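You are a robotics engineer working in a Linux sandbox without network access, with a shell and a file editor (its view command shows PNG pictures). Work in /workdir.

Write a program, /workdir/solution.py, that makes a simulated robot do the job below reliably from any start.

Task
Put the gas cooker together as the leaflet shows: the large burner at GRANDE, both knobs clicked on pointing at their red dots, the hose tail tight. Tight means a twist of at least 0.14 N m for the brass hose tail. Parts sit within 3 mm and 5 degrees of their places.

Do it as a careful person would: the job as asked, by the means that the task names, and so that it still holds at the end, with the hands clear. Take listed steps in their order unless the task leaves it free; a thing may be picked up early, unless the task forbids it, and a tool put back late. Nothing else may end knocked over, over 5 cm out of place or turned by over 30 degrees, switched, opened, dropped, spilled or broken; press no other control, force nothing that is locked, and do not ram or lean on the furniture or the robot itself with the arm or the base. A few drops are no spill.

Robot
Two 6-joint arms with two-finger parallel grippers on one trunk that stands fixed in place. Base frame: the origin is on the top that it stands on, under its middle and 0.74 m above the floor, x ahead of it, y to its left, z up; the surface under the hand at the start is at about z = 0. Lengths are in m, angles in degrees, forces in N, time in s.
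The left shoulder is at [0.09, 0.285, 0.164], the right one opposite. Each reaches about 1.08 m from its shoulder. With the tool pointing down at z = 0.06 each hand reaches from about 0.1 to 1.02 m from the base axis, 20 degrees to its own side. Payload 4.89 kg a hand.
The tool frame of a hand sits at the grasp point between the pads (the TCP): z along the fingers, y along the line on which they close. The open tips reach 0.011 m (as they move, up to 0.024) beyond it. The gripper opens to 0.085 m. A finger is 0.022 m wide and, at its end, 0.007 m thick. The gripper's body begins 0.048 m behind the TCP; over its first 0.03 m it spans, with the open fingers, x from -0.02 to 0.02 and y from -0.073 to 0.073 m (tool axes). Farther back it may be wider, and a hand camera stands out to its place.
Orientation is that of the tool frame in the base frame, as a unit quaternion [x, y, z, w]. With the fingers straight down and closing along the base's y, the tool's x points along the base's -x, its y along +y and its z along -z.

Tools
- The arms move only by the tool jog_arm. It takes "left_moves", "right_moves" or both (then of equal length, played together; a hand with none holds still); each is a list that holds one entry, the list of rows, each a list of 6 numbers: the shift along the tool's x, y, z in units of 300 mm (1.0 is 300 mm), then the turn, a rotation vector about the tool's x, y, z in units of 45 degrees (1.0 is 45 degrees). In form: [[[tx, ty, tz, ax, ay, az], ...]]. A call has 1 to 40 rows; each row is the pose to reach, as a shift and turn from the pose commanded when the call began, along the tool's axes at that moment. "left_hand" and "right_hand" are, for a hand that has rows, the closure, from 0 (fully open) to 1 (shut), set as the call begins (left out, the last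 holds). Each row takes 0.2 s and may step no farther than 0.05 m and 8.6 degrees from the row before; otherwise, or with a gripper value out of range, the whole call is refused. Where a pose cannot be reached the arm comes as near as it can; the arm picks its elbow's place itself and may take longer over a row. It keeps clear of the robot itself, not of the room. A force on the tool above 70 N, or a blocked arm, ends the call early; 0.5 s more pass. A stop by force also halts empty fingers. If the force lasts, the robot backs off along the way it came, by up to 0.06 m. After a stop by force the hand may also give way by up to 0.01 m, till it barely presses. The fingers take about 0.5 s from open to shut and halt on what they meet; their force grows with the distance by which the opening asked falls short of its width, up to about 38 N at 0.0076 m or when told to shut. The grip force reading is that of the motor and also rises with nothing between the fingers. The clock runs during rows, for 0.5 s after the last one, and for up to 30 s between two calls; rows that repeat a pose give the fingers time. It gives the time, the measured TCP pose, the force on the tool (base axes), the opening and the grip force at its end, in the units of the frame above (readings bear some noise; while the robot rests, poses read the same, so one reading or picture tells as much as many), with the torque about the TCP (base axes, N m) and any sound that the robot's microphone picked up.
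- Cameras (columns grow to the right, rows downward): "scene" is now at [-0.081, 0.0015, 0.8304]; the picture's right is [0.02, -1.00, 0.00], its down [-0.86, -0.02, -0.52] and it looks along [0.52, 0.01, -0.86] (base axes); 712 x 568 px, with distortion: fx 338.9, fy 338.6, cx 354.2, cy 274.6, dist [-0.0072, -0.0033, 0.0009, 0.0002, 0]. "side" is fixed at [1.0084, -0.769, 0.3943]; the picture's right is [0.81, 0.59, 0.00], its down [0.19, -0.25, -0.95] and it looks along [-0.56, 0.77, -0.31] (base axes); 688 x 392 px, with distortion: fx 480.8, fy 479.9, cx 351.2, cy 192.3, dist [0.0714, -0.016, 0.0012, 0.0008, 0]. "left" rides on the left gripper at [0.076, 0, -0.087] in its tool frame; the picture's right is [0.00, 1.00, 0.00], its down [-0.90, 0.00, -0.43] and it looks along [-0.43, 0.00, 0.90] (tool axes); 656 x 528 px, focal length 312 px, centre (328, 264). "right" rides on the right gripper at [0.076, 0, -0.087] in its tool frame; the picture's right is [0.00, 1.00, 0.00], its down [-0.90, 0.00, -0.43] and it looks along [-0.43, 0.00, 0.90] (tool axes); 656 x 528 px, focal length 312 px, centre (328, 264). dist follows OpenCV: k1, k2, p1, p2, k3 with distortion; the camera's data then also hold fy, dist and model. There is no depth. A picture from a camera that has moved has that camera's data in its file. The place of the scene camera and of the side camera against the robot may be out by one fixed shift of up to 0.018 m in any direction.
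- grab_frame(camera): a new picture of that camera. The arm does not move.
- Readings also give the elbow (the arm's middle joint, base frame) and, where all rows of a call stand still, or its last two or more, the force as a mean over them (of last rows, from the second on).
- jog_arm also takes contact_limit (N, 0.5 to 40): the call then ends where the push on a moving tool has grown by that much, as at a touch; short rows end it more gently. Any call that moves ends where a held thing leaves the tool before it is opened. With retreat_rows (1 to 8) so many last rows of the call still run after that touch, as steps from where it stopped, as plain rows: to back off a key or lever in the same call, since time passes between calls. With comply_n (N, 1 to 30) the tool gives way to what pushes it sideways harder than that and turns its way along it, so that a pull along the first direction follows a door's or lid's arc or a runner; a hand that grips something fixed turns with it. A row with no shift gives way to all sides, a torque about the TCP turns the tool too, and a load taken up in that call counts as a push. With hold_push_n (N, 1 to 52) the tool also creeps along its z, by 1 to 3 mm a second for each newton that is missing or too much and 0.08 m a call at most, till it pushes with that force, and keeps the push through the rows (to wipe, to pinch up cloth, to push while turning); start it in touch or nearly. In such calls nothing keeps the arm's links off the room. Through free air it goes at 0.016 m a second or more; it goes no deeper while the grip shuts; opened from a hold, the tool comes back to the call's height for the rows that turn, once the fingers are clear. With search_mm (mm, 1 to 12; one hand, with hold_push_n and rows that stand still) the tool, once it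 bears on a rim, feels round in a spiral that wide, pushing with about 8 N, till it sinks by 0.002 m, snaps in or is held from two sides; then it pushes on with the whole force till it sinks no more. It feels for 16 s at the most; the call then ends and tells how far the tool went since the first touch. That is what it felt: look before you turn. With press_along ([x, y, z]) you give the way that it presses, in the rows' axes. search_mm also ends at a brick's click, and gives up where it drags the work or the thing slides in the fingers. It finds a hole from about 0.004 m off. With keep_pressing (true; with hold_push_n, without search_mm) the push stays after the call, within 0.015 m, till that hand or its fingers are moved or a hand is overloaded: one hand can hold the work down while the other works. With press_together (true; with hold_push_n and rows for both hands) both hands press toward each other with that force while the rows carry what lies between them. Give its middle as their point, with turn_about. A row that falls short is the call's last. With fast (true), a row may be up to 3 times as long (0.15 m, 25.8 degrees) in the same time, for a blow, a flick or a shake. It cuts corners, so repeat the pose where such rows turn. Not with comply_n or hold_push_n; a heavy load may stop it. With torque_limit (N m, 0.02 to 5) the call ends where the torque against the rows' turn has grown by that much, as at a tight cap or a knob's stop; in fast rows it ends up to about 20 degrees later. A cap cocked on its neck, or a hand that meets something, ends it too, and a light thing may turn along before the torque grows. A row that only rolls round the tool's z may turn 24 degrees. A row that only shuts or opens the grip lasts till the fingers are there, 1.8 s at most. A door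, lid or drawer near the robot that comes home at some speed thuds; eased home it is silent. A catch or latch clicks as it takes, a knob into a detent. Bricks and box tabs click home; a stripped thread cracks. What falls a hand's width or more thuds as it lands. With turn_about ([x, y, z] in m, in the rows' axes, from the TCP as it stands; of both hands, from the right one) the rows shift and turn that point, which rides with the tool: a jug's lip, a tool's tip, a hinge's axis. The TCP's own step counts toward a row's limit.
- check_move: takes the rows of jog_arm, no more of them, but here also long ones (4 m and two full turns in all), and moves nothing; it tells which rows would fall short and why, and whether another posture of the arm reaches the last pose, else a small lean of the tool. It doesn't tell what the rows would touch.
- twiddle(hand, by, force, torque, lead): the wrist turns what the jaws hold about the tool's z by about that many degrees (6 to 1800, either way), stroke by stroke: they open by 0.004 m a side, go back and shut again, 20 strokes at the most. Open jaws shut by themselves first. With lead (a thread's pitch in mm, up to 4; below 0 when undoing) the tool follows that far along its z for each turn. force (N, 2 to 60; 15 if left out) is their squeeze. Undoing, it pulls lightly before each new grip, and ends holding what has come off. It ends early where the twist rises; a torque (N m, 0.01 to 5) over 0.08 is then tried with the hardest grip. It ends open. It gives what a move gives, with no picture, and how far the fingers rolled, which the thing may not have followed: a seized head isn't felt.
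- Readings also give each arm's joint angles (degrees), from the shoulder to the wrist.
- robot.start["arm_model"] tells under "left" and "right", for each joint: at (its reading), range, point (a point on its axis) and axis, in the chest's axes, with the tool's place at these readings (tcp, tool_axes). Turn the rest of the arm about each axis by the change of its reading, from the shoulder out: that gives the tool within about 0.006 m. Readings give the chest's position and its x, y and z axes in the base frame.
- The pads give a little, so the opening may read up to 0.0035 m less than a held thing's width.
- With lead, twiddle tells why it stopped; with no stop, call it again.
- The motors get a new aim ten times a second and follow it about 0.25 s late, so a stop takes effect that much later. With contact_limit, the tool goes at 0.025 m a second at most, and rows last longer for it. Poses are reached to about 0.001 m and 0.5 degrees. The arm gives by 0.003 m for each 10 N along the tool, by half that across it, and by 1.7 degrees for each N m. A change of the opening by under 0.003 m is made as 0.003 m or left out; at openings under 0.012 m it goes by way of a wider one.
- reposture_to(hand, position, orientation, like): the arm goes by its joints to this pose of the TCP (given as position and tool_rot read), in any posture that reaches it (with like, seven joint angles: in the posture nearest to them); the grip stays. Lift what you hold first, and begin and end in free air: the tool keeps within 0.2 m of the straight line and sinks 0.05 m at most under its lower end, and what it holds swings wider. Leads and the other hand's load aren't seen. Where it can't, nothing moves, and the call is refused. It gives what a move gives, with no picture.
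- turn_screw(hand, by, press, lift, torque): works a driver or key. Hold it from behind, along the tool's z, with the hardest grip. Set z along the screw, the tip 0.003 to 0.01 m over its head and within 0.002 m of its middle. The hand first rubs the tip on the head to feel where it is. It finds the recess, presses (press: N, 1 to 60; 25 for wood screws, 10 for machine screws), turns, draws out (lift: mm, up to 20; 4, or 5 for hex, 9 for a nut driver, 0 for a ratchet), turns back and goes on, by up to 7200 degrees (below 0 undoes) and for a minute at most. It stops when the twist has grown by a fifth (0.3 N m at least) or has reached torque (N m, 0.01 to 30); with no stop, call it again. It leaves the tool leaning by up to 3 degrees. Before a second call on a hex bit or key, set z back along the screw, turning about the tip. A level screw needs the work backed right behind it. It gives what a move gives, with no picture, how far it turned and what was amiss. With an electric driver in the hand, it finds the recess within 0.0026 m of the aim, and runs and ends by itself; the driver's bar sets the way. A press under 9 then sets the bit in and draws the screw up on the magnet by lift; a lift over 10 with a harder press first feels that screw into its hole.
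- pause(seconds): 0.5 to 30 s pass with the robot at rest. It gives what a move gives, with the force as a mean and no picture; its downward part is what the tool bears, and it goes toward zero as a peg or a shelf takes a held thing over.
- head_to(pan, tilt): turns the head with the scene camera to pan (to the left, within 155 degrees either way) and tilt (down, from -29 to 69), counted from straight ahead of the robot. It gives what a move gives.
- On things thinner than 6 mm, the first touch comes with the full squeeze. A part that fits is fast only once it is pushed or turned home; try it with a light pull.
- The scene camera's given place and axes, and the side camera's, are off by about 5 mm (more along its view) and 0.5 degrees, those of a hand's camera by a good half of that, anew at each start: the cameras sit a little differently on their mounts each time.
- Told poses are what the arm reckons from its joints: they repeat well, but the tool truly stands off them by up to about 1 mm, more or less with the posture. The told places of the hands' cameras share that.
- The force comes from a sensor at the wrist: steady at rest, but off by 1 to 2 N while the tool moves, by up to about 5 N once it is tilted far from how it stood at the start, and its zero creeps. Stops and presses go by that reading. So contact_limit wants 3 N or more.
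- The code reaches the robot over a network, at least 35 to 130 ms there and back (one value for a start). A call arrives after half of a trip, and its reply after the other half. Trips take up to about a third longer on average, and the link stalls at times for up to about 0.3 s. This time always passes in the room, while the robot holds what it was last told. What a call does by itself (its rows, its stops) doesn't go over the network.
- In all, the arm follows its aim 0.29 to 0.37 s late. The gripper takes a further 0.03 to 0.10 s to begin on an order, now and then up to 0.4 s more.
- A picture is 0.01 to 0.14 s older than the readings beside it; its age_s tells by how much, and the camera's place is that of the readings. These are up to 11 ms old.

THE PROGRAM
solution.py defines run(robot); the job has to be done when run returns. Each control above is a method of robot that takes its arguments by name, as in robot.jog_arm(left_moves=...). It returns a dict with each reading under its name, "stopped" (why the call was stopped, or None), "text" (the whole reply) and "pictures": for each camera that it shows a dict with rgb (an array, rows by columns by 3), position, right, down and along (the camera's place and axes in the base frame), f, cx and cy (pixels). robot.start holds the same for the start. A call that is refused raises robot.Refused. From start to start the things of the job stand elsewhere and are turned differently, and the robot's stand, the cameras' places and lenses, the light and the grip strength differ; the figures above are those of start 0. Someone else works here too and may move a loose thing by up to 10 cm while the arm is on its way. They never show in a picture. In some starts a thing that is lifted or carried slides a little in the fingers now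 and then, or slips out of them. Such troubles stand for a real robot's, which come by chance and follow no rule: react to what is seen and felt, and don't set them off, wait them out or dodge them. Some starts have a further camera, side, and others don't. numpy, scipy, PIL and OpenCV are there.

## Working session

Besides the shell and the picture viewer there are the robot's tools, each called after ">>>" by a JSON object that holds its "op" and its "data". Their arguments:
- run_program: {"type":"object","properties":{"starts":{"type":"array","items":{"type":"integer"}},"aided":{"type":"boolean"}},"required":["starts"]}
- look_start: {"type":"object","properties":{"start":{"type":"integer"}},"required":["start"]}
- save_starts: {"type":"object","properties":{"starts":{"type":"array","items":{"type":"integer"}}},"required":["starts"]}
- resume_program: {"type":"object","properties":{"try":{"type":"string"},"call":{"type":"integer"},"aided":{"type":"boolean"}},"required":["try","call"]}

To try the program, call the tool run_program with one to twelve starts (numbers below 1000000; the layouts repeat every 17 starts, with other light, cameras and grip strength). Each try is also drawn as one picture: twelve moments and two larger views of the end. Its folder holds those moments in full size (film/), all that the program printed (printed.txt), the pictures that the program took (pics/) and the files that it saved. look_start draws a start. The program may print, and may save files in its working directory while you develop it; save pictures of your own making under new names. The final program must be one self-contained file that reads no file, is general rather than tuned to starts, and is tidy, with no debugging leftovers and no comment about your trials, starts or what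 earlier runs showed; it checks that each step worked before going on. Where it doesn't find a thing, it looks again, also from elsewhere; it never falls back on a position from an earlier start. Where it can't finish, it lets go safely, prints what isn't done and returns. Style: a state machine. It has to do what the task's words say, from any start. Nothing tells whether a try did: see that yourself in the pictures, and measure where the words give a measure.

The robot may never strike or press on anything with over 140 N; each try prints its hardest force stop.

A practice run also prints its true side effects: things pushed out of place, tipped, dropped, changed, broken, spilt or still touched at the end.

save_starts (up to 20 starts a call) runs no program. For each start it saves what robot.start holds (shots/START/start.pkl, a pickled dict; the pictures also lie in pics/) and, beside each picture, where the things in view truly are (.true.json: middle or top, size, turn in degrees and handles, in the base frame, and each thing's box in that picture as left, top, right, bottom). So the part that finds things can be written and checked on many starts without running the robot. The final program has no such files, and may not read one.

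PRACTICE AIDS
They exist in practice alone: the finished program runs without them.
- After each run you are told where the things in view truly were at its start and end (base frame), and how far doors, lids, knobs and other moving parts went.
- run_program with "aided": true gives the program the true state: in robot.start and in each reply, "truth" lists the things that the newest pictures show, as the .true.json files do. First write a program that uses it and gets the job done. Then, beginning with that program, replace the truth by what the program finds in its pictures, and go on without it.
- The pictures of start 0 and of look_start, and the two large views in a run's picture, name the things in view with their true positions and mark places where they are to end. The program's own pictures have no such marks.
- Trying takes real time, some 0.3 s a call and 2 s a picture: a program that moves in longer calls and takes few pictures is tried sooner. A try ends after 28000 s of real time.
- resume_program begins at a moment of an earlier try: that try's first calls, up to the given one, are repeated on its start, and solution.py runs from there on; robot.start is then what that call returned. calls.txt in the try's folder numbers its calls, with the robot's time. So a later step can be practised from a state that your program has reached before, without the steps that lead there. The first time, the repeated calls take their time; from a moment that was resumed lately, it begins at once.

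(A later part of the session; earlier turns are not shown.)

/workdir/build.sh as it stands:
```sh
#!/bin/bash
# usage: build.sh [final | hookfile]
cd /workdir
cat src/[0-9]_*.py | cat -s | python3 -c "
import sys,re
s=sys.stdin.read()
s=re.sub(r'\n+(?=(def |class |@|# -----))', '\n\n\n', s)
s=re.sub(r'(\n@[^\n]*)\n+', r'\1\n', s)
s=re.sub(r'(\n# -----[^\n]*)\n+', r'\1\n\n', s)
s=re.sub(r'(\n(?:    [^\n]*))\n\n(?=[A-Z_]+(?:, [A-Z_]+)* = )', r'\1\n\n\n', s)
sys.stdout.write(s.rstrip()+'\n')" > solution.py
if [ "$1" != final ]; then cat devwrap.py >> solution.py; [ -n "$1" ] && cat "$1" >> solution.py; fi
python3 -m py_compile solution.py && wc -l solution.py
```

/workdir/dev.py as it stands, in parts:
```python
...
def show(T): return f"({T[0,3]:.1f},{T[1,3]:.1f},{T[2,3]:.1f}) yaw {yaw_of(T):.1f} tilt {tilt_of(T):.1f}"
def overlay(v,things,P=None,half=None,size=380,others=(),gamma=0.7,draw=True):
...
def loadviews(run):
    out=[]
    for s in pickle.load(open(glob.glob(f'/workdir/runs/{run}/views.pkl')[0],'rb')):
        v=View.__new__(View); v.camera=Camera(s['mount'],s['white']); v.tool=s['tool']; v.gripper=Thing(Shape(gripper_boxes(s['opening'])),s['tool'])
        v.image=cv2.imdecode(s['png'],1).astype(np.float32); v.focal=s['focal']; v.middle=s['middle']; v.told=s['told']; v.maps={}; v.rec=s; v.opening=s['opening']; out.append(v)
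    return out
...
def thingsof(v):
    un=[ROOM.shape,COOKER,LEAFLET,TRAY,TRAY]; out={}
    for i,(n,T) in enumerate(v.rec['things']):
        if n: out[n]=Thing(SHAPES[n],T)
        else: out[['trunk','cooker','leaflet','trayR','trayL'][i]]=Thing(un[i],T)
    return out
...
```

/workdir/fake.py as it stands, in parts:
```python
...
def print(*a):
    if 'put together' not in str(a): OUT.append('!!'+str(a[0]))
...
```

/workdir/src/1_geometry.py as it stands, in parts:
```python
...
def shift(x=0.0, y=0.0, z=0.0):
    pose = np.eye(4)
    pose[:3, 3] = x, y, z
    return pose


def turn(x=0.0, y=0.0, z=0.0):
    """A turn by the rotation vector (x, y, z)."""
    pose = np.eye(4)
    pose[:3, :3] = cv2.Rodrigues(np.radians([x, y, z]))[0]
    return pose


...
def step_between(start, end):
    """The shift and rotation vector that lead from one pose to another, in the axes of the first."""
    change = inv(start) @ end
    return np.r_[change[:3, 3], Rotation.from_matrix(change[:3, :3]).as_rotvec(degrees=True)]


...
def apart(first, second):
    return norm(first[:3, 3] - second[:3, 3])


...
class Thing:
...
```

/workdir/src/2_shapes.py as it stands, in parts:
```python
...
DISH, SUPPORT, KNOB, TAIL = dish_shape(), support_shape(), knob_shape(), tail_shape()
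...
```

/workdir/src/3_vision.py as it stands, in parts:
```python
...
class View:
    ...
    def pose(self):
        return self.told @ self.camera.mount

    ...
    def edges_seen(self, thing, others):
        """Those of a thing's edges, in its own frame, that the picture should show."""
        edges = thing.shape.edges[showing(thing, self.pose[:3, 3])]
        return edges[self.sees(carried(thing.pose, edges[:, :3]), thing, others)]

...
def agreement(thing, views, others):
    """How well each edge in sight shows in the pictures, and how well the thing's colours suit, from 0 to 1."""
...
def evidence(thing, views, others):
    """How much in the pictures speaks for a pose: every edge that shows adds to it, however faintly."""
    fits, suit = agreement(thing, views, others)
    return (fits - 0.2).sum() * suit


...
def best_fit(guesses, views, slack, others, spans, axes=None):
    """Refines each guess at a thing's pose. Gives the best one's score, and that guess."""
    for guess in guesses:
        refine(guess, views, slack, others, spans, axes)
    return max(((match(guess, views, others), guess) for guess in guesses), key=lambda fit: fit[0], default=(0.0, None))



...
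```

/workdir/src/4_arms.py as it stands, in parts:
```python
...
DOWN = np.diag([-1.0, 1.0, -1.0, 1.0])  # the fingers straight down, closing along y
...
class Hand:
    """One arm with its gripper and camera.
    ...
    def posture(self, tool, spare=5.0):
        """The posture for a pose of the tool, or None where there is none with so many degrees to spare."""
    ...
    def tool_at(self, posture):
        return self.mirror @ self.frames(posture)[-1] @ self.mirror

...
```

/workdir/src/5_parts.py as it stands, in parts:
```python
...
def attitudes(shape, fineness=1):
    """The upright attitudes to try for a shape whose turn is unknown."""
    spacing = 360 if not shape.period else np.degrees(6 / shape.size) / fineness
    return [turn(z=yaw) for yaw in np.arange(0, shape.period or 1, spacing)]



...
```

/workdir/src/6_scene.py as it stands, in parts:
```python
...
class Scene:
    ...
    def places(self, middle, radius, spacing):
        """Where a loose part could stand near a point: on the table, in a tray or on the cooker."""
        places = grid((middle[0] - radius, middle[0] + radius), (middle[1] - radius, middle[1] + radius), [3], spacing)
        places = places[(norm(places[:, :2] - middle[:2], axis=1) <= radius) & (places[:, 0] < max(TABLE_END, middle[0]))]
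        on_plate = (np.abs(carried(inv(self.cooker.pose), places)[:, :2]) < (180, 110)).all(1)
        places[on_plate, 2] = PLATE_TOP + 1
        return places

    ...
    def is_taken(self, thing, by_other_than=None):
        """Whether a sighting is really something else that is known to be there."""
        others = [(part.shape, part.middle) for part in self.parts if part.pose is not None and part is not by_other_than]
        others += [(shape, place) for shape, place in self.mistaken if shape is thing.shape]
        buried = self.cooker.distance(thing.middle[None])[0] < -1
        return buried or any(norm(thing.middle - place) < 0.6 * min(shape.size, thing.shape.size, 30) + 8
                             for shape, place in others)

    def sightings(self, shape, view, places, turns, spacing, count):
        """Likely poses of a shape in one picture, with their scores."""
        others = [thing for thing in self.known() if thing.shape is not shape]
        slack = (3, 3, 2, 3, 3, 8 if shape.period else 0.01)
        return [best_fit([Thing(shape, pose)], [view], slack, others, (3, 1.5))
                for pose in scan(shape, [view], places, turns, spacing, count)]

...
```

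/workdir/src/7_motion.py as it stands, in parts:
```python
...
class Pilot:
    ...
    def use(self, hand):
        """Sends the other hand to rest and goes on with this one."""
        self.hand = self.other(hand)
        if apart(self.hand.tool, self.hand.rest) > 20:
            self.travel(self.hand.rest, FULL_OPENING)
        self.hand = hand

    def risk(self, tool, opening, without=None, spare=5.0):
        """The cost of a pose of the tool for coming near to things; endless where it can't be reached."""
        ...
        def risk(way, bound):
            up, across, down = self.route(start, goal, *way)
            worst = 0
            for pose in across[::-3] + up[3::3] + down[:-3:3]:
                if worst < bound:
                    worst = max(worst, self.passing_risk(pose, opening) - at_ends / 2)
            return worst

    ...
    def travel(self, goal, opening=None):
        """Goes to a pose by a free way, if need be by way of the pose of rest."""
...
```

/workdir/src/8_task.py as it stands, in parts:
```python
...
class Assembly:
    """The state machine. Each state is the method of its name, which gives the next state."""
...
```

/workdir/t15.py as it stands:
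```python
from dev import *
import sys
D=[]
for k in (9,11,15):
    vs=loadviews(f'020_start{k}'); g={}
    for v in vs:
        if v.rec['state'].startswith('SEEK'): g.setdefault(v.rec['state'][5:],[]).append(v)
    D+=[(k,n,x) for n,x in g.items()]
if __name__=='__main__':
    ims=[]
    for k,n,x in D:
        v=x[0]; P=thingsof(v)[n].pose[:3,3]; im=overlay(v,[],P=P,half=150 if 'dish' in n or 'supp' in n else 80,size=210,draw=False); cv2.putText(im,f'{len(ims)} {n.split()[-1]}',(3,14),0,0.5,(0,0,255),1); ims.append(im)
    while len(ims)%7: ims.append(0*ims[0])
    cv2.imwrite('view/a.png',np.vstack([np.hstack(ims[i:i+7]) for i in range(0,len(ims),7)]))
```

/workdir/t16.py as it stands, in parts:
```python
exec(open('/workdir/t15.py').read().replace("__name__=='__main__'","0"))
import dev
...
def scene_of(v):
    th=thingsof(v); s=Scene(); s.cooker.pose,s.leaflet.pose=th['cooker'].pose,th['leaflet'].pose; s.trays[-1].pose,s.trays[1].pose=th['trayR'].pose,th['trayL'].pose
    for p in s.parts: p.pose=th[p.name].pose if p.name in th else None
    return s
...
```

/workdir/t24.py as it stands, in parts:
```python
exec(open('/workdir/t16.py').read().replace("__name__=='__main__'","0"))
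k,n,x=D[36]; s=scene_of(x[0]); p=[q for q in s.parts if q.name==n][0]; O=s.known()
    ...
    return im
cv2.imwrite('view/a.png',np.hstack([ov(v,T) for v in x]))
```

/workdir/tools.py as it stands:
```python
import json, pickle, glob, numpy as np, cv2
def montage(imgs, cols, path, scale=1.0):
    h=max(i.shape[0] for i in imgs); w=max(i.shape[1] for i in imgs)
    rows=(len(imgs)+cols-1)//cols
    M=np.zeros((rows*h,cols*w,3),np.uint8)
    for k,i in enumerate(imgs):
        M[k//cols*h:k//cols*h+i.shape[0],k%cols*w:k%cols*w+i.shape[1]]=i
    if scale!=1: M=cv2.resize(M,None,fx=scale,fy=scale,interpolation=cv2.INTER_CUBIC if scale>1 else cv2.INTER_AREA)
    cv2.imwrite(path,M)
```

>>> {"op": "run_program", "data": {"starts": [31,1005,2010,4008,5003,6009]}}

```text
start 31: the program ran to its end; ended at 804 s after 331 calls; force stops 0; side effects: none; picture: runs/022_start31/film.png
truly, at the start (base frame, m): gas cooker body middle [0.493, -0.03, 0.04], turned -99.0 degrees; steel drip dish middle [0.557, -0.4, 0.01], turned 90.0 degrees; large burner head middle [0.525, -0.285, 0.017], turned 90.0 degrees; large brass flame ring middle [0.435, -0.275, 0.012], turned -179.0 degrees; large black burner cap middle [0.363, -0.285, 0.012], turned 90.0 degrees; black pan support middle [0.405, -0.404, 0.031], turned 90.0 degrees; steel drip dish middle [0.557, 0.34, 0.01], turned 90.0 degrees; small burner head middle [0.525, 0.225, 0.017], turned 90.0 degrees; small brass flame ring middle [0.443, 0.225, 0.012], turned 90.0 degrees; small black burner cap middle [0.363, 0.225, 0.012], turned 90.0 degrees; black pan support middle [0.405, 0.344, 0.031], turned 90.0 degrees; black cooker knob middle [0.605, -0.28, 0.015], turned 70.0 degrees; black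 cooker knob middle [0.605, 0.22, 0.015], turned 110.0 degrees; brass hose tail middle [0.627, 0.278, 0.023], turned 90.0 degrees; small burner tray middle [0.485, 0.3, 0.007], turned 90.0 degrees; large burner tray middle [0.485, -0.36, 0.007], turned 90.0 degrees
truly, at the end (base frame, m): gas cooker body middle [0.494, -0.03, 0.04], turned -99.0 degrees; steel drip dish middle [0.517, 0.055, 0.072], turned 140.0 degrees; large burner head middle [0.516, 0.055, 0.079], turned 111.0 degrees; large brass flame ring middle [0.517, 0.056, 0.092], turned -158.0 degrees; large black burner cap middle [0.517, 0.055, 0.1], turned 104.0 degrees; black pan support middle [0.516, 0.056, 0.093], turned 171.0 degrees; steel drip dish middle [0.489, -0.119, 0.072], turned 52.0 degrees; small burner head middle [0.489, -0.119, 0.079], turned 46.0 degrees; small brass flame ring middle [0.49, -0.118, 0.092], turned 51.0 degrees; small black burner cap middle [0.49, -0.119, 0.1], turned 51.0 degrees; black pan support middle [0.49, -0.119, 0.093], turned -9.0 degrees; black cooker knob middle [0.403, 0.03, 0.079], turned -99.0 degrees; black cooker knob middle [0.389, -0.059, 0.079], turned -99.0 degrees; brass hose tail middle [0.589, -0.176, 0.087], turned 55.0 degrees
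approach, the small burner's knob: it has been moved
The cooker is put together.

start 1005: the program ran to its end; ended at 719 s after 217 calls; force stops 0; side effects: none; picture: runs/022_start1005/film.png
truly, at the start (base frame, m): gas cooker body middle [0.468, -0.04, 0.04], turned 92.0 degrees; steel drip dish middle [0.569, -0.417, 0.01], turned 58.0 degrees; large burner head middle [0.525, -0.285, 0.017], turned 90.0 degrees; large brass flame ring middle [0.443, -0.285, 0.012], turned 90.0 degrees; large black burner cap middle [0.363, -0.285, 0.012], turned 90.0 degrees; black pan support middle [0.405, -0.404, 0.031], turned 90.0 degrees; steel drip dish middle [0.557, 0.34, 0.01], turned 90.0 degrees; small burner head middle [0.545, 0.234, 0.016], turned -155.0 degrees; small brass flame ring middle [0.42, 0.246, 0.012], turned -171.0 degrees; small black burner cap middle [0.334, 0.225, 0.013], turned -10.0 degrees; black pan support middle [0.405, 0.344, 0.031], turned 90.0 degrees; black cooker knob middle [0.605, -0.28, 0.015], turned 70.0 degrees; black cooker knob middle [0.605, 0.22, 0.015], turned 110.0 degrees; brass hose tail middle [0.627, 0.278, 0.023], turned 90.0 degrees; gas cooker leaflet middle [0.175, 0.073, 0.133], turned 95.0 degrees; small burner tray middle [0.485, 0.3, 0.007], turned 90.0 degrees
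truly, at the end (base frame, m): gas cooker body middle [0.468, -0.04, 0.04], turned 92.0 degrees; steel drip dish middle [0.569, -0.417, 0.01], turned 58.0 degrees; large burner head middle [0.525, -0.285, 0.017], turned 90.0 degrees; large brass flame ring middle [0.443, -0.285, 0.012], turned 90.0 degrees; large black burner cap middle [0.363, -0.285, 0.012], turned 90.0 degrees; black pan support middle [0.405, -0.404, 0.031], turned 90.0 degrees; steel drip dish middle [0.557, 0.34, 0.01], turned 90.0 degrees; small burner head middle [0.545, 0.234, 0.016], turned -155.0 degrees; small brass flame ring middle [0.42, 0.246, 0.012], turned -171.0 degrees; small black burner cap middle [0.334, 0.225, 0.013], turned -10.0 degrees; black pan support middle [0.405, 0.344, 0.031], turned 90.0 degrees; black cooker knob middle [0.605, -0.28, 0.015], turned 70.0 degrees; black cooker knob middle [0.605, 0.22, 0.015], turned 110.0 degrees; brass hose tail middle [0.627, 0.278, 0.023], turned 90.0 degrees
seek, the hose tail: it is not to be seen
seek, the hose tail: it is not to be seen
Not done: the large burner's drip dish, the small burner's drip dish, the small burner head, the large burner head, the large flame ring, the small flame ring, the small burner cap, the large burner cap, the large burner's pan support, the small burner's pan support, the large burner's knob, the small burner's knob, the hose tail

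start 2010: the program ran to its end; ended at 362 s after 200 calls; force stops 0; side effects: none; picture: runs/022_start2010/film.png
truly, at the start (base frame, m): gas cooker body middle [0.508, -0.081, 0.04], turned 3.0 degrees; steel drip dish middle [0.562, -0.497, 0.01], turned 91.0 degrees; large burner head middle [0.527, -0.383, 0.017], turned 91.0 degrees; large brass flame ring middle [0.446, -0.385, 0.012], turned 91.0 degrees; large black burner cap middle [0.247, -0.429, 0.007], turned 43.0 degrees; black pan support middle [0.41, -0.505, 0.031], turned 91.0 degrees; steel drip dish middle [0.568, 0.233, 0.01], turned 91.0 degrees; small burner head middle [0.538, 0.118, 0.017], turned 91.0 degrees; small brass flame ring middle [0.456, 0.116, 0.012], turned 91.0 degrees; small black burner cap middle [0.279, 0.139, 0.007], turned 23.0 degrees; black pan support middle [0.416, 0.235, 0.031], turned 91.0 degrees; black cooker knob middle [0.607, -0.376, 0.015], turned 71.0 degrees; black cooker knob middle [0.618, 0.114, 0.015], turned 111.0 degrees; brass hose tail middle [0.639, 0.172, 0.023], turned 91.0 degrees; large burner tray middle [0.489, -0.459, 0.007], turned 91.0 degrees; small burner tray middle [0.496, 0.192, 0.007], turned 91.0 degrees
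truly, at the end (base frame, m): gas cooker body middle [0.508, -0.081, 0.04], turned 3.0 degrees; steel drip dish middle [0.419, -0.077, 0.072], turned 155.0 degrees; large burner head middle [0.419, -0.077, 0.079], turned 125.0 degrees; large brass flame ring middle [0.227, -0.326, 0.008], turned 89.0 degrees; large black burner cap middle [0.247, -0.429, 0.007], turned 43.0 degrees; black pan support middle [0.41, -0.505, 0.031], turned 91.0 degrees; steel drip dish middle [0.595, -0.066, 0.072], turned 64.0 degrees; small burner head middle [0.595, -0.066, 0.079], turned 64.0 degrees; small brass flame ring middle [0.456, 0.116, 0.012], turned 91.0 degrees; small black burner cap middle [0.505, -0.027, 0.073], turned -2.0 degrees; black pan support middle [0.416, 0.235, 0.031], turned 91.0 degrees; black cooker knob middle [0.607, -0.376, 0.015], turned 71.0 degrees; black cooker knob middle [0.548, 0.184, 0.015], turned 106.0 degrees; brass hose tail middle [0.639, 0.172, 0.023], turned 91.0 degrees
lame ring: a pose was out of reach
recover, the large flame ring: a pose was out of reach
recover, the large flame ring: a pose was out of reach
recover, the large flame ring: a pose was out of reach
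recover, the large flame ring: a pose was out of reach
recover, the large flame ring: a pose was out of reach
recover, the large flame ring: a pose was out of reach
recover, the large flame ring: a pose was out of reach
recover, the large flame ring: a pose was out of reach
recover, the large flame ring: a pose was out of reach
recover, the large flame ring: a pose was out of reach
recover, the large flame ring: a pose was out of reach
recover, the large flame ring: a pose was out of reach
recover, the large flame ring: a pose was out of reach
recover, the large flame ring: a pose was out of reach
recover, the large flame ring: a pose was out of reach
recover, the large flame ring: a pose was out of reach
recover, the large flame ring: a pose was out of reach
recover, the large flame ring: a pose was out of reach
recover, the large flame ring: a pose was out of reach
recover, the large flame ring: a pose was out of reach
recover, the large flame ring: a pose was out of reach
recover, the large flame ring: a pose was out of reach
recover, the large flame ring: a pose was out of reach
recover, the large flame ring: a pose was out of reach
recover, the large flame ring: a pose was out of reach
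recover, the large flame ring: a pose was out of reach
recover, the large flame ring: a pose was out of reach
recover, the large flame ring: a pose was out of reach
recover, the large flame ring: a pose was out of reach
recover, the large flame ring: a pose was out of reach
recover, the large flame ring: a pose was out of reach
recover, the large flame ring: a pose was out of reach
recover, the large flame ring: a pose was out of reach
recover, the large flame ring: a pose was out of reach
recover, the large flame ring: a pose was out of reach
recover, the large flame ring: a pose was out of reach
recover, the large flame ring: a pose was out of reach
recover, the large flame ring: a pose was out of reach
recover, the large flame ring: a pose was out of reach
recover, the large flame ring: a pose was out of reach
while leaving: a pose was out of reach
Not done: the large flame ring, the small flame ring, the small burner cap, the large burner cap, the large burner's pan support, the small burner's pan support, the large burner's knob, the small burner's knob, the hose tail

start 4008: the program ran to its end; ended at 385 s after 225 calls; force stops 0; side effects: none; picture: runs/022_start4008/film.png
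truly, at the start (base frame, m): gas cooker body middle [0.446, 0.033, 0.04], turned 92.0 degrees; steel drip dish middle [0.57, -0.347, 0.01], turned 86.0 degrees; large burner head middle [0.545, -0.23, 0.017], turned 86.0 degrees; large brass flame ring middle [0.464, -0.225, 0.012], turned 86.0 degrees; large black burner cap middle [0.384, -0.22, 0.012], turned 86.0 degrees; black pan support middle [0.418, -0.341, 0.031], turned 86.0 degrees; steel drip dish middle [0.557, 0.39, 0.01], turned 90.0 degrees; small burner head middle [0.525, 0.275, 0.017], turned 90.0 degrees; small brass flame ring middle [0.443, 0.275, 0.012], turned 90.0 degrees; small black burner cap middle [0.337, 0.265, 0.013], turned 170.0 degrees; black pan support middle [0.405, 0.394, 0.031], turned 90.0 degrees; black cooker knob middle [0.626, -0.23, 0.015], turned 66.0 degrees; black cooker knob middle [0.605, 0.27, 0.015], turned 110.0 degrees; brass hose tail middle [0.627, 0.328, 0.023], turned 90.0 degrees; small burner tray middle [0.485, 0.35, 0.007], turned 90.0 degrees; large burner tray middle [0.501, -0.303, 0.007], turned 86.0 degrees
truly, at the end (base frame, m): gas cooker body middle [0.446, 0.033, 0.04], turned 92.0 degrees; steel drip dish middle [0.44, -0.056, 0.072], turned 120.0 degrees; large burner head middle [0.44, -0.055, 0.079], turned 119.0 degrees; large brass flame ring middle [0.44, -0.055, 0.092], turned 119.0 degrees; large black burner cap middle [0.211, -0.281, 0.007], turned 80.0 degrees; black pan support middle [0.418, -0.341, 0.031], turned 86.0 degrees; steel drip dish middle [0.433, 0.121, 0.072], turned 62.0 degrees; small burner head middle [0.433, 0.12, 0.079], turned 63.0 degrees; small brass flame ring middle [0.433, 0.12, 0.092], turned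 62.0 degrees; small black burner cap middle [0.434, 0.121, 0.1], turned 141.0 degrees; black pan support middle [0.405, 0.394, 0.031], turned 90.0 degrees; black cooker knob middle [0.626, -0.23, 0.015], turned 66.0 degrees; black cooker knob middle [0.605, 0.27, 0.015], turned 110.0 degrees; brass hose tail middle [0.627, 0.328, 0.023], turned 90.0 degrees
take, the small burner head: the fingers met something
carry, the large burner cap: a pose was out of reach
recover, the large burner cap: a pose was out of reach
recover, the large burner cap: a pose was out of reach
recover, the large burner cap: a pose was out of reach
recover, the large burner cap: a pose was out of reach
recover, the large burner cap: a pose was out of reach
recover, the large burner cap: a pose was out of reach
recover, the large burner cap: a pose was out of reach
recover, the large burner cap: a pose was out of reach
recover, the large burner cap: a pose was out of reach
recover, the large burner cap: a pose was out of reach
recover, the large burner cap: a pose was out of reach
recover, the large burner cap: a pose was out of reach
recover, the large burner cap: a pose was out of reach
recover, the large burner cap: a pose was out of reach
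recover, the large burner cap: a pose was out of reach
recover, the large burner cap: a pose was out of reach
recover, the large burner cap: a pose was out of reach
recover, the large burner cap: a pose was out of reach
recover, the large burner cap: a pose was out of reach
recover, the large burner cap: a pose was out of reach
recover, the large burner cap: a pose was out of reach
recover, the large burner cap: a pose was out of reach
recover, the large burner cap: a pose was out of reach
recover, the large burner cap: a pose was out of reach
recover, the large burner cap: a pose was out of reach
recover, the large burner cap: a pose was out of reach
recover, the large burner cap: a pose was out of reach
recover, the large burner cap: a pose was out of reach
recover, the large burner cap: a pose was out of reach
recover, the large burner cap: a pose was out of reach
recover, the large burner cap: a pose was out of reach
recover, the large burner cap: a pose was out of reach
recover, the large burner cap: a pose was out of reach
recover, the large burner cap: a pose was out of reach
recover, the large burner cap: a pose was out of reach
recover, the large burner cap: a pose was out of reach
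recover, the large burner cap: a pose was out of reach
recover, the large burner cap: a pose was out of reach
recover, the large burner cap: a pose was out of reach
while leaving: a pose was out of reach
Not done: the large burner cap, the large burner's pan support, the small burner's pan support, the large burner's knob, the small burner's knob, the hose tail

start 5003: the program ran to its end; ended at 820 s after 346 calls; force stops 0; side effects: none; picture: runs/022_start5003/film.png
truly, at the start (base frame, m): gas cooker body middle [0.466, -0.024, 0.04], turned 87.0 degrees; steel drip dish middle [0.557, -0.4, 0.01], turned 90.0 degrees; large burner head middle [0.525, -0.285, 0.017], turned 90.0 degrees; large brass flame ring middle [0.423, -0.288, 0.012], turned -99.0 degrees; large black burner cap middle [0.303, -0.296, 0.01], turned 108.0 degrees; black pan support middle [0.405, -0.404, 0.031], turned 90.0 degrees; steel drip dish middle [0.557, 0.34, 0.01], turned 90.0 degrees; small burner head middle [0.525, 0.225, 0.017], turned 90.0 degrees; small brass flame ring middle [0.443, 0.225, 0.012], turned 90.0 degrees; small black burner cap middle [0.363, 0.225, 0.012], turned 90.0 degrees; black pan support middle [0.405, 0.344, 0.031], turned 90.0 degrees; black cooker knob middle [0.605, -0.28, 0.015], turned 70.0 degrees; black cooker knob middle [0.605, 0.22, 0.015], turned 110.0 degrees; brass hose tail middle [0.627, 0.278, 0.023], turned 90.0 degrees; small burner tray middle [0.485, 0.3, 0.007], turned 90.0 degrees; large burner tray middle [0.485, -0.36, 0.007], turned 90.0 degrees
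truly, at the end (base frame, m): gas cooker body middle [0.466, -0.024, 0.04], turned 87.0 degrees; steel drip dish middle [0.452, -0.112, 0.072], turned 117.0 degrees; large burner head middle [0.452, -0.111, 0.079], turned 116.0 degrees; large brass flame ring middle [0.451, -0.112, 0.092], turned -72.0 degrees; large black burner cap middle [0.452, -0.112, 0.1], turned 132.0 degrees; black pan support middle [0.452, -0.112, 0.093], turned 87.0 degrees; steel drip dish middle [0.461, 0.065, 0.072], turned 57.0 degrees; small burner head middle [0.462, 0.064, 0.079], turned 57.0 degrees; small brass flame ring middle [0.462, 0.064, 0.092], turned 58.0 degrees; small black burner cap middle [0.462, 0.064, 0.1], turned 57.0 degrees; black pan support middle [0.462, 0.064, 0.093], turned 87.0 degrees; black cooker knob middle [0.562, -0.074, 0.079], turned 87.0 degrees; black cooker knob middle [0.567, 0.015, 0.079], turned 87.0 degrees; brass hose tail middle [0.356, 0.112, 0.087], turned 127.0 degrees
approach, the small burner's pan support: it has been moved
carry, the hose tail: hook
The cooker is put together.

start 6009: the program ran to its end; ended at 884 s after 348 calls; force stops 0; side effects: none; picture: runs/022_start6009/film.png
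truly, at the start (base frame, m): gas cooker body middle [0.509, -0.026, 0.04], turned 94.0 degrees; steel drip dish middle [0.557, -0.4, 0.01], turned 90.0 degrees; large burner head middle [0.525, -0.285, 0.017], turned 90.0 degrees; large brass flame ring middle [0.443, -0.285, 0.012], turned 90.0 degrees; large black burner cap middle [0.259, -0.308, 0.007], turned 70.0 degrees; black pan support middle [0.405, -0.404, 0.031], turned 90.0 degrees; steel drip dish middle [0.557, 0.34, 0.01], turned 90.0 degrees; small burner head middle [0.525, 0.225, 0.017], turned 90.0 degrees; small brass flame ring middle [0.423, 0.244, 0.012], turned 151.0 degrees; small black burner cap middle [0.344, 0.21, 0.011], turned -13.0 degrees; black pan support middle [0.405, 0.344, 0.031], turned 90.0 degrees; black cooker knob middle [0.605, -0.28, 0.015], turned 70.0 degrees; black cooker knob middle [0.605, 0.22, 0.015], turned 110.0 degrees; brass hose tail middle [0.627, 0.278, 0.023], turned 90.0 degrees; small burner tray middle [0.485, 0.3, 0.007], turned 90.0 degrees; large burner tray middle [0.485, -0.36, 0.007], turned 90.0 degrees
truly, at the end (base frame, m): gas cooker body middle [0.509, -0.026, 0.04], turned 94.0 degrees; steel drip dish middle [0.506, -0.115, 0.072], turned 125.0 degrees; large burner head middle [0.507, -0.115, 0.079], turned 124.0 degrees; large brass flame ring middle [0.507, -0.115, 0.092], turned 125.0 degrees; large black burner cap middle [0.507, -0.114, 0.1], turned 105.0 degrees; black pan support middle [0.507, -0.115, 0.093], turned 94.0 degrees; steel drip dish middle [0.492, 0.061, 0.072], turned 64.0 degrees; small burner head middle [0.493, 0.06, 0.079], turned 64.0 degrees; small brass flame ring middle [0.493, 0.061, 0.092],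 turned 126.0 degrees; small black burner cap middle [0.494, 0.061, 0.1], turned -6.0 degrees; black pan support middle [0.492, 0.06, 0.093], turned 95.0 degrees; black cooker knob middle [0.611, -0.063, 0.079], turned 95.0 degrees; black cooker knob middle [0.604, 0.026, 0.079], turned 95.0 degrees; brass hose tail middle [0.382, 0.094, 0.087], turned 68.0 degrees
carry, the small burner cap: stopped in row 1 (left hand): the held thing left the tool; the commanded pose is now the measured one
carry, the large burner's knob: hook
The cooker is put together.
```

```bash
cd /workdir && for s in 2010 4008; do f=runs/022_start$s/log.txt; n=$(grep -n "out of reach" $f | head -1 | cut -d: -f1); sed -n "$((n-3)),$((n+4))p" $f | cut -c1-420; done; grep -B14 -A3 "TROUBLE the fingers met" runs/022_start4008/log.txt | cut -c1-200; for s in 5003 6009; do f=runs/022_start$s/log.txt; n=$(grep -n "DROP" $f | tail -1 | cut -d: -f1); tail -n +$n $f | grep -v "jog\|look\|fit" | cut -c1-150 | head -24; done
```

```text
   #155 t308 jog r n3 {'right_hand': 1.0} [ 446.4 -384.6   30.6] F [-0.2, -0.1, 0.7] Tz 0.02 w 53.9 pan -14.6 j7 45.2 
   #156 t310 jog r n4 {'contact_limit': 15} [ 445.7 -384.6   50.2] F [0.1, -0.2, -0.8] Tz -0.03 w 53.9 pan -14.6 j7 45.2 
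   #157 t314 jog r n4  [ 445.3 -385.4  170.1] F [-0.1, 0.0, -0.7] Tz -0.03 w 53.9 pan -14.7 j7 45.1 
   #158 t317 jog r n17  [ 251.2 -372.7   85.3] F [0.3, -1.3, -2.7] Tz -0.04 w 53.9 pan -51.4 j7 13.5 ["right hand out of reach, approached as far as the arm can: row 10 (row 10: the arm would meet the robot's body; short by 0.014 m and 7.0 degrees)"]
RECOVER the large flame ring cpu 50
   #159 t318 jog r n4 {'contact_limit': 15} [ 251.3 -372.5   85. ] F [0.2, -1.3, -2.8] Tz -0.04 w 53.9 pan -51.3 j7 13.5 ["right hand out of reach, approached as far as the arm can: row 1 (row 1: the arm would meet the robot's body; short by 0.004 m and 0.0 degrees)"]
  TROUBLE a pose was out of reach
RECOVER the large flame ring cpu 50
   #181 t335 jog r n3 {'right_hand': 1.0} [ 387.1 -223.4   29.8] F [0.9, -0.2, 0.5] Tz -0.01 w 56.0 pan 5.3 j7 49.6 
   #182 t336 jog r n4 {'contact_limit': 15} [ 386.9 -223.4   50. ] F [0.7, -0.1, -1.1] Tz -0.04 w 56.0 pan 5.3 j7 49.6 
   #183 t339 jog r n3  [ 386.3 -223.2  139.8] F [1.0, 0.1, -1.1] Tz -0.02 w 56.0 pan 5.3 j7 49.6 
   #184 t342 jog r n13  [ 247.4 -318.8  103.3] F [0.6, -1.2, 0.6] Tz -0.11 w 56.0 pan -34.9 j7 8.8 ["right hand out of reach, approached as far as the arm can: row 10 (row 10: the arm would meet the robot's body; short by 0.012 m and 7.0 degrees)"]
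RECOVER the large burner cap cpu 49
   #185 t343 jog r n4 {'contact_limit': 15} [ 247.5 -318.8  103.2] F [0.6, -1.1, 0.4] Tz -0.11 w 56.0 pan -34.9 j7 8.9 ["right hand out of reach, approached as far as the arm can: row 1 (row 1: the arm would meet the robot's body; short by 0.005 m and 0.0 degrees)"]
  TROUBLE a pose was out of reach
RECOVER the large burner cap cpu 49
      sight 1.0 (525.7,273.9,5.1) y0.0 t1.9
     fit  0.75 v1 (442.5,274.2,3.2) y-0.0 t1.6 moved [-0.8  0.1  0.7 -0.1  1.3 -0. ]
     fit  0.68 v1 (605.9,269.7,2.4) y111.0 t0.8 moved [-0.2 -0.4 -0.3 -0.1  1.  -0.9]
     fit  0.67 v1 (627.3,327.9,4.0) y-0.2 t0.2 moved [-0.5  0.1  0.9  0.2  1.9 -0.2]
APPROACH the small burner head cpu 25
     grip  risk 0.0 slant 2 own 0.0 lean 0 yaw 0 open 56 cpu 0.2
   #80 t158 jog l n3 {'left_hand': 0.34} [524.5 275.5  83.3] F [0.9, -0.1, -0.5] Tz 0.0 w 56.3 pan 0.5 j7 0.4 
   #81 look 24
      sight 1.0 (525.4,274.7,4.7) y0.0 t0.9
      measure 1.0 (525.5,274.9,4.6) y0.0 t0.9
     grip  risk 0.2 slant 1 own 0.0 lean 0 yaw 0 open 56 cpu 0.0
TAKE the small burner head cpu 27
   #82 t160 jog l n2 {'left_hand': 0.34} [525.5 274.4  77.5] F [0.7, 0.2, -0.3] Tz 0.01 w 56.3 pan 1.8 j7 1.7 
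   #83 t163 jog l n9 {'contact_limit': 5} [525.  274.4  39.9] F [0.5, 0.8, 0.4] Tz 0.01 w 56.3 pan 1.7 j7 2.1 ["stopped in row 9 (left hand): the force on the tool changed by as much as was asked; the
  TROUBLE the fingers met something
RECOVER the small burner head cpu 27
   #84 t165 jog l n7  [525.2 273.6  85. ] F [0.6, 0.1, -0.9] Tz -0.01 w 56.3 pan 1.9 j7 2.3 
NEXT the small burner head cpu 27
DROP tilt 95.0 [613.8 486.4  90. ]
RECOVER the hose tail cpu 65
NEXT the hose tail cpu 65
SEEK the hose tail cpu 65
      find_tumbled 1.0 (604.4,471.6,14.8) y6.7 t104.5
      find_tumbled 1.0 (604.1,471.7,14.1) y5.2 t104.8
NEXT the hose tail cpu 87
FIND the hose tail cpu 87
      sight 1.0 (604.0,471.7,14.4) y5.3 t104.9
APPROACH the hose tail cpu 89
     grip TURNING risk 0.0 slant 16 own 0.0 lean 90 yaw -122 open 39 cpu 32.0
      sight 1.0 (604.0,471.8,14.3) y5.2 t105.3
      measure 1.0 (604.0,471.8,14.4) y5.2 t105.3
     grip TURNING risk 0.0 slant 17 own 0.0 lean 90 yaw -122 open 39 cpu 15.6
TAKE the hose tail cpu 141
TURN the hose tail cpu 141
NEXT the hose tail cpu 143
SEEK the hose tail cpu 143
      find_tumbled 1.0 (618.4,475.1,0.2) y0.8 t1.6
      find_tumbled 1.0 (617.7,475.7,1.4) y0.0 t1.0
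NEXT the hose tail cpu 163
FIND the hose tail cpu 163
      sight 1.0 (617.7,475.7,1.4) y-0.0 t0.9
APPROACH the hose tail cpu 165
DROP tilt 95.0 [ 610.  -545.4   90. ]
RECOVER the large burner's knob cpu 121
NEXT the large burner's knob cpu 121
SEEK the large burner's knob cpu 121
      find_tumbled 1.0 (612.3,-604.8,0.6) y0.9 t0.8
      find_tumbled 1.0 (612.3,-605.1,0.5) y1.7 t0.2
NEXT the large burner's knob cpu 183
FIND the large burner's knob cpu 183
      sight 1.0 (612.3,-605.1,0.5) y0.7 t0.6
APPROACH the large burner's knob cpu 186
     grip  risk 1.5 slant 8 own 0.6 lean 8 yaw -89 open 28 cpu 0.0
      sight 1.0 (612.3,-605.0,0.4) y1.4 t0.4
      measure 1.0 (612.3,-605.0,0.4) y1.3 t0.4
     grip  risk 1.4 slant 8 own 0.6 lean 8 yaw -89 open 28 cpu 0.0
TAKE the large burner's knob cpu 193
CARRY the large burner's knob cpu 193
SET the large burner's knob cpu 193
CLICK the large burner's knob cpu 194
RELEASE the large burner's knob cpu 194
CHECK the large burner's knob cpu 194
NEXT the large burner's knob cpu 194
FIND the small burner's knob cpu 194
      sight 1.0 (604.6,218.5,3.4) y109.4 t0.1
APPROACH the small burner's knob cpu 194
```

```bash
cd /workdir && cat > t26.py <<'E'
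from dev import *
vs=loadviews('022_start1005'); ims=[]
for i,v in enumerate(vs[12:],12):
    T=Thing(TAIL,shift(627,278,4)); 
    if len(v.edges_seen(T,()))>40:
        s,T=best_fit([T],[v],(3,3,2,3,3,0.01),(),(3,1.5)); f,su=agreement(T,[v],()); print(i,v.rec['state'][:6],v.rec['hand'],round(norm(v.pose[:3,3]-T.middle)),f'{s:.2f} e{f.mean():.2f} c{su:.2f} ev{evidence(T,[v],()):.0f}',show(T.pose))
        if len(ims)<6: ims.append(overlay(v,[T],size=200,draw=0))
cv2.imwrite('view/a.png',np.hstack(ims))
E
python3 t26.py | head -20; grep -n "find_tumbled\|SEEK" runs/022_start1005/log.txt | head -14
```

```text
12 SURVEY left 409 0.41 e0.48 c0.85 ev28 (627.4,278.0,3.9) yaw -0.0 tilt 0.7
13 SURVEY left 216 0.64 e0.76 c0.84 ev54 (626.6,277.7,4.3) yaw -0.0 tilt 0.2
18 SURVEY left 496 0.26 e0.40 c0.65 ev15 (627.2,277.9,4.0) yaw -0.0 tilt 1.4
19 SURVEY left 456 0.44 e0.66 c0.67 ev38 (626.5,278.4,4.0) yaw -0.0 tilt 0.5
20 SURVEY right 524 0.38 e0.56 c0.69 ev29 (627.7,278.2,4.4) yaw -0.0 tilt 0.4
22 SURVEY left 522 0.00 e0.08 c0.00 ev-0 (627.2,277.9,4.1) yaw 0.0 tilt 0.6
25 SURVEY left 379 0.45 e0.56 c0.81 ev33 (626.6,278.0,3.9) yaw -0.0 tilt 0.5
26 NEXT  left 435 0.31 e0.42 c0.74 ev19 (627.5,277.6,3.7) yaw -0.0 tilt 2.2
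29 NEXT  left 495 0.27 e0.40 c0.69 ev16 (627.3,278.2,3.9) yaw -0.0 tilt 1.7
30 NEXT  left 457 0.44 e0.64 c0.69 ev37 (626.3,278.6,4.1) yaw -0.0 tilt 0.3
31 NEXT  right 525 0.41 e0.60 c0.69 ev32 (627.4,278.2,4.2) yaw -0.0 tilt 0.7
33 NEXT  left 522 0.00 e0.08 c0.00 ev-0 (626.9,276.9,4.1) yaw 0.0 tilt 0.6
36 NEXT  left 379 0.43 e0.58 c0.75 ev32 (627.0,278.2,4.1) yaw 0.0 tilt 0.8
37 SEEK t left 474 0.33 e0.53 c0.62 ev25 (626.5,278.4,4.0) yaw -0.0 tilt 1.1
38 SEEK t left 532 0.23 e0.48 c0.47 ev17 (626.7,278.3,3.6) yaw 0.0 tilt 1.9
40 SEEK t left 419 0.66 e0.79 c0.83 ev30 (626.4,278.5,4.0) yaw 0.0 tilt 0.7
41 SEEK t left 510 0.31 e0.49 c0.62 ev22 (626.7,278.0,3.7) yaw 0.0 tilt 1.4
44 SEEK t left 630 0.18 e0.38 c0.47 ev10 (627.2,278.2,4.1) yaw -0.0 tilt 0.7
47 SEEK t right 700 0.00 e-0.04 c0.00 ev-0 (628.1,277.7,4.0) yaw 0.0 tilt 0.5
49 SEEK t left 377 0.29 e0.42 c0.69 ev18 (627.0,277.7,3.8) yaw -0.0 tilt 0.6
160:SEEK the hose tail cpu 41
167:      find_tumbled 0.0 None
174:      find_tumbled 0.0 None
181:      find_tumbled 0.0 None
189:      find_tumbled 0.0 None
198:      find_tumbled 1.0 (627.2,278.1,4.3) y0.2 t3.6
208:      find_tumbled 0.0 None
216:      find_tumbled 0.0 None
224:      find_tumbled 0.0 None
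232:      find_tumbled 0.0 None
237:SEEK the hose tail cpu 196
244:      find_tumbled 0.0 None
251:      find_tumbled 0.0 None
258:      find_tumbled 0.0 None
```

```bash
cd /workdir && cat > t27.py <<'E'
exec(open('/workdir/t16.py').read().replace("__name__=='__main__'","0"))
vs=loadviews('022_start1005'); v=vs[13]; s=scene_of(v)
for n,t in thingsof(vs[14]).items(): print(n,show(t.pose))
E
sed -i "s/s.trays\[-1\].pose,s.trays\[1\].pose=th\['trayR'\].pose,th\['trayL'\].pose/s.trays[-1].pose,s.trays[1].pose=[th[n].pose if n in th else None for n in ('trayR','trayL')]/" t16.py
cat >> t27.py <<'E'
s=scene_of(vs[25]); pl=s.places(np.array([627,278,20.]),50,3)
for sc,t in s.sightings(TAIL,v,pl,attitudes(TAIL),3,4): print(sc,show(t.pose),s.is_taken(t))
for n,t in thingsof(vs[25]).items(): print(n,show(t.pose)) if apart(t.pose,shift(627,278,4))<100 else 0
E
python3 t27.py; sed -n 196,208p runs/022_start1005/log.txt | cut -c1-160
```

```text
trunk (0.0,0.0,0.0) yaw 0.0 tilt 0.0
cooker (484.7,-39.4,0.0) yaw 92.1 tilt 0.0
leaflet (270.0,81.0,0.0) yaw 5.3 tilt 0.0
trayR (485.5,299.9,-0.0) yaw 0.2 tilt 0.0
the large burner's drip dish (556.6,339.2,3.5) yaw 0.0 tilt 2.3
the small burner head (545.7,234.2,3.6) yaw -0.0 tilt 0.3
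the small flame ring (419.8,246.2,2.6) yaw -0.0 tilt 1.8
the large burner's pan support (404.9,343.8,3.5) yaw 0.1 tilt 0.6
the large burner's knob (604.6,219.8,3.2) yaw 108.7 tilt 0.7
0.6462651833080421 (626.9,278.0,3.5) yaw -0.0 tilt 0.1 False
the large burner's drip dish (556.6,339.2,3.5) yaw 0.0 tilt 2.3
the small burner head (545.7,234.2,3.6) yaw -0.0 tilt 0.3
the large burner's knob (604.6,219.8,3.2) yaw 108.7 tilt 0.7
   #122 t303 jog l n19 {'left_hand': 0.0} [520.  183.3 250.7] F [0.0, 0.7, -0.8] Tz 0.0 w 85.2 pan 17.4 j7 -82.6 
   #123 look 51
      find_tumbled 1.0 (627.2,278.1,4.3) y0.2 t3.6
   #124 t321 jog l n14 {'left_hand': 0.0} [330.2 249.3 600.2] F [1.1, -0.6, -0.2] Tz -0.02 w 85.2 pan 7.5 j7 7.6 
   #125 t324 jog r n10 {'right_hand': 0.0} [ 369.3 -238.8  250.6] F [0.6, 1.0, 1.1] Tz 0.02 w 85.2 pan 7.1 j7 7.1 
   #126 look 52
   #127 t327 jog r n7 {'right_hand': 0.0} [ 278.6 -266.3  253.4] F [0.2, 1.4, -0.9] Tz -0.04 w 85.2 pan -6.2 j7 -45.5 
   #128 look 53
   #129 t334 jog r n8  [ 279.  -265.7  500.4] F [0.2, 1.0, -1.1] Tz -0.03 w 85.2 pan -5.9 j7 -45.2 
   #130 t338 jog r n20 {'right_hand': 0.0} [ 316.9 -200.1  499.6] F [1.6, -0.7, 0.0] Tz -0.05 w 85.2 pan 25.8 j7 126.6 
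   #131 t342 jog r n17  [ 317.5 -201.   254.3] F [1.6, -0.6, 0.7] Tz -0.05 w 85.2 pan 25.6 j7 126.4 
   #132 look 54
      find_tumbled 0.0 None
```

```bash
cd /workdir && cat > hook_self.py <<'E'
def run(robot):
    a=_A[0]=Assembly(robot); p=a.pilot; rng=np.random.default_rng(1); out=[]
    for name in ('right','left'):
        h=p.hands[name]; p.use(h); p.travel(h.rest,85); q0=h.posture(h.tool); n=0
        while n<(700 if name=='right' else 200):
            sl=rng.uniform(0,100) if rng.random()<0.8 else rng.uniform(0,30); az=rng.uniform(0,2*np.pi)
            T=h.mirror@shift(rng.uniform(100,520),rng.uniform(-640,200),rng.uniform(20,330))@turn(sl*np.cos(az),sl*np.sin(az))@turn(z=rng.uniform(-180,180))@DOWN@h.mirror
            q=h.posture(T)
            if q is None or p.risk(T,85)>8: continue
            qs=[q0+(q-q0)*s for s in np.linspace(0,1,17)[1:]]; Ts=[h.tool_at(x) for x in qs]
            rows=np.array([step_between(h.tool,x) for x in Ts])
            if norm(rows[:,3:],axis=1).max()>170: continue
            n+=1
            try: r=robot.check_move(**{name+'_moves':[(rows/[300,300,300,45,45,45]).tolist()]})['text']
            except robot.Refused as e: r='REFUSED '+str(e)
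            out.append((name,qs,r))
    pickle.dump(out,open('self.pkl','wb'))
E
./build.sh hook_self.py
```

```text
1939 solution.py
```

>>> {"op": "run_program", "data": {"starts": [1]}}

```text
start 1: the program ran to its end; ended at 79 s after 903 calls; force stops 0; side effects: none; picture: runs/023_start1/film.png
truly, at the start (base frame, m): gas cooker body middle [0.5, -0.044, 0.04], turned 89.0 degrees; steel drip dish middle [0.541, -0.385, 0.01], turned 81.0 degrees; large burner head middle [0.525, -0.285, 0.017], turned 90.0 degrees; large brass flame ring middle [0.443, -0.285, 0.012], turned 90.0 degrees; large black burner cap middle [0.251, -0.292, 0.007], turned 142.0 degrees; black pan support middle [0.405, -0.404, 0.031], turned 90.0 degrees; steel drip dish middle [0.563, 0.326, 0.01], turned 91.0 degrees; small burner head middle [0.51, 0.183, 0.016], turned -101.0 degrees; small brass flame ring middle [0.452, 0.208, 0.012], turned 91.0 degrees; small black burner cap middle [0.35, 0.209, 0.013], turned 75.0 degrees; black pan support middle [0.411, 0.326, 0.031], turned 91.0 degrees; black cooker knob middle [0.605, -0.28, 0.015], turned 70.0 degrees; black cooker knob middle [0.614, 0.207, 0.015], turned 111.0 degrees; brass hose tail middle [0.635, 0.266, 0.023], turned 91.0 degrees; small burner tray middle [0.493, 0.284, 0.007], turned 91.0 degrees; gas cooker leaflet middle [0.177, -0.012, 0.133], turned 87.0 degrees
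truly, at the end (base frame, m): gas cooker body middle [0.5, -0.044, 0.04], turned 89.0 degrees; steel drip dish middle [0.541, -0.385, 0.01], turned 81.0 degrees; large burner head middle [0.525, -0.285, 0.017], turned 90.0 degrees; large brass flame ring middle [0.443, -0.285, 0.012], turned 90.0 degrees; large black burner cap middle [0.251, -0.292, 0.007], turned 142.0 degrees; black pan support middle [0.405, -0.404, 0.031], turned 90.0 degrees; steel drip dish middle [0.563, 0.326, 0.01], turned 91.0 degrees; small burner head middle [0.51, 0.183, 0.016], turned -101.0 degrees; small brass flame ring middle [0.452, 0.208, 0.012], turned 91.0 degrees; small black burner cap middle [0.35, 0.209, 0.013], turned 75.0 degrees; black pan support middle [0.411, 0.326, 0.031], turned 91.0 degrees; black cooker knob middle [0.605, -0.28, 0.015], turned 70.0 degrees; black cooker knob middle [0.614, 0.207, 0.015], turned 111.0 degrees; brass hose tail middle [0.635, 0.266, 0.023], turned 91.0 degrees
```

```bash
cd /workdir && cat > t28.py <<'E'
from dev import *
import re,collections
D=pickle.load(open('runs/023_start1/self.pkl','rb')); h=Hand(None,'right')
C=collections.Counter(re.sub(r'[-\d.]+','#',r)[:150] for _,_,r in D)
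if __name__=='__main__':
    for k,n in C.most_common(8): print(n,k)
    for nm,qs,r in [d for d in D if 'short' in d[2]][:3]: print(nm,qs[-1],r[:500])
E
python3 t28.py
```

```text
847 every row is in reach
19 right hand would fall short: row # (row #: the arm would meet the robot's body; short by # m and # degrees; no clear posture reaches the last pose fro
9 right hand would fall short: row #, # (row #: the arm would meet the robot's body; short by # m and # degrees; no clear posture reaches the last pose 
6 left hand would fall short: row #, #, # (row #: the arm would meet the robot's body; short by # m and # degrees; no clear posture reaches the last pos
5 right hand would fall short: row #, #, # (row #: the arm would meet the robot's body; short by # m and # degrees; no clear posture reaches the last po
4 right hand would fall short: row #, #, #, # (row #: the arm would meet the robot's body; short by # m and # degrees; no clear posture reaches the last
4 left hand would fall short: row #, # (row #: the arm would meet the robot's body; short by # m and # degrees; no clear posture reaches the last pose f
2 left hand would fall short: row # (row #: the arm would meet the robot's body; short by # m and # degrees; no clear posture reaches the last pose from
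right [-19.95 -16.1  133.73  52.59  10.57 133.18] right hand would fall short: row 16 (row 16: the arm would meet the robot's body; short by 0.013 m and 4.0 degrees; no clear posture reaches the last pose from here; it does with the tool turned by [-11.0, -7.0, 8.0] degrees about the base axes)
right [-124.66  -21.83  142.42   55.64   10.11   -0.61] right hand would fall short: row 14, 15, 16 (row 14: the arm would meet the robot's body; short by 0.004 m and 1.0 degrees; no clear posture reaches the last pose from here; it does with the tool turned by [10.0, 14.0, 25.0] degrees about the base axes)
right [-130.73  -30.23  130.36   54.55  -11.55   86.77] right hand would fall short: row 16 (row 16: the arm would meet the robot's body; short by 0.004 m and 1.0 degrees; no clear posture reaches the last pose from here; it does with the tool turned by [-12.0, 8.0, 2.0] degrees about the base axes)
```

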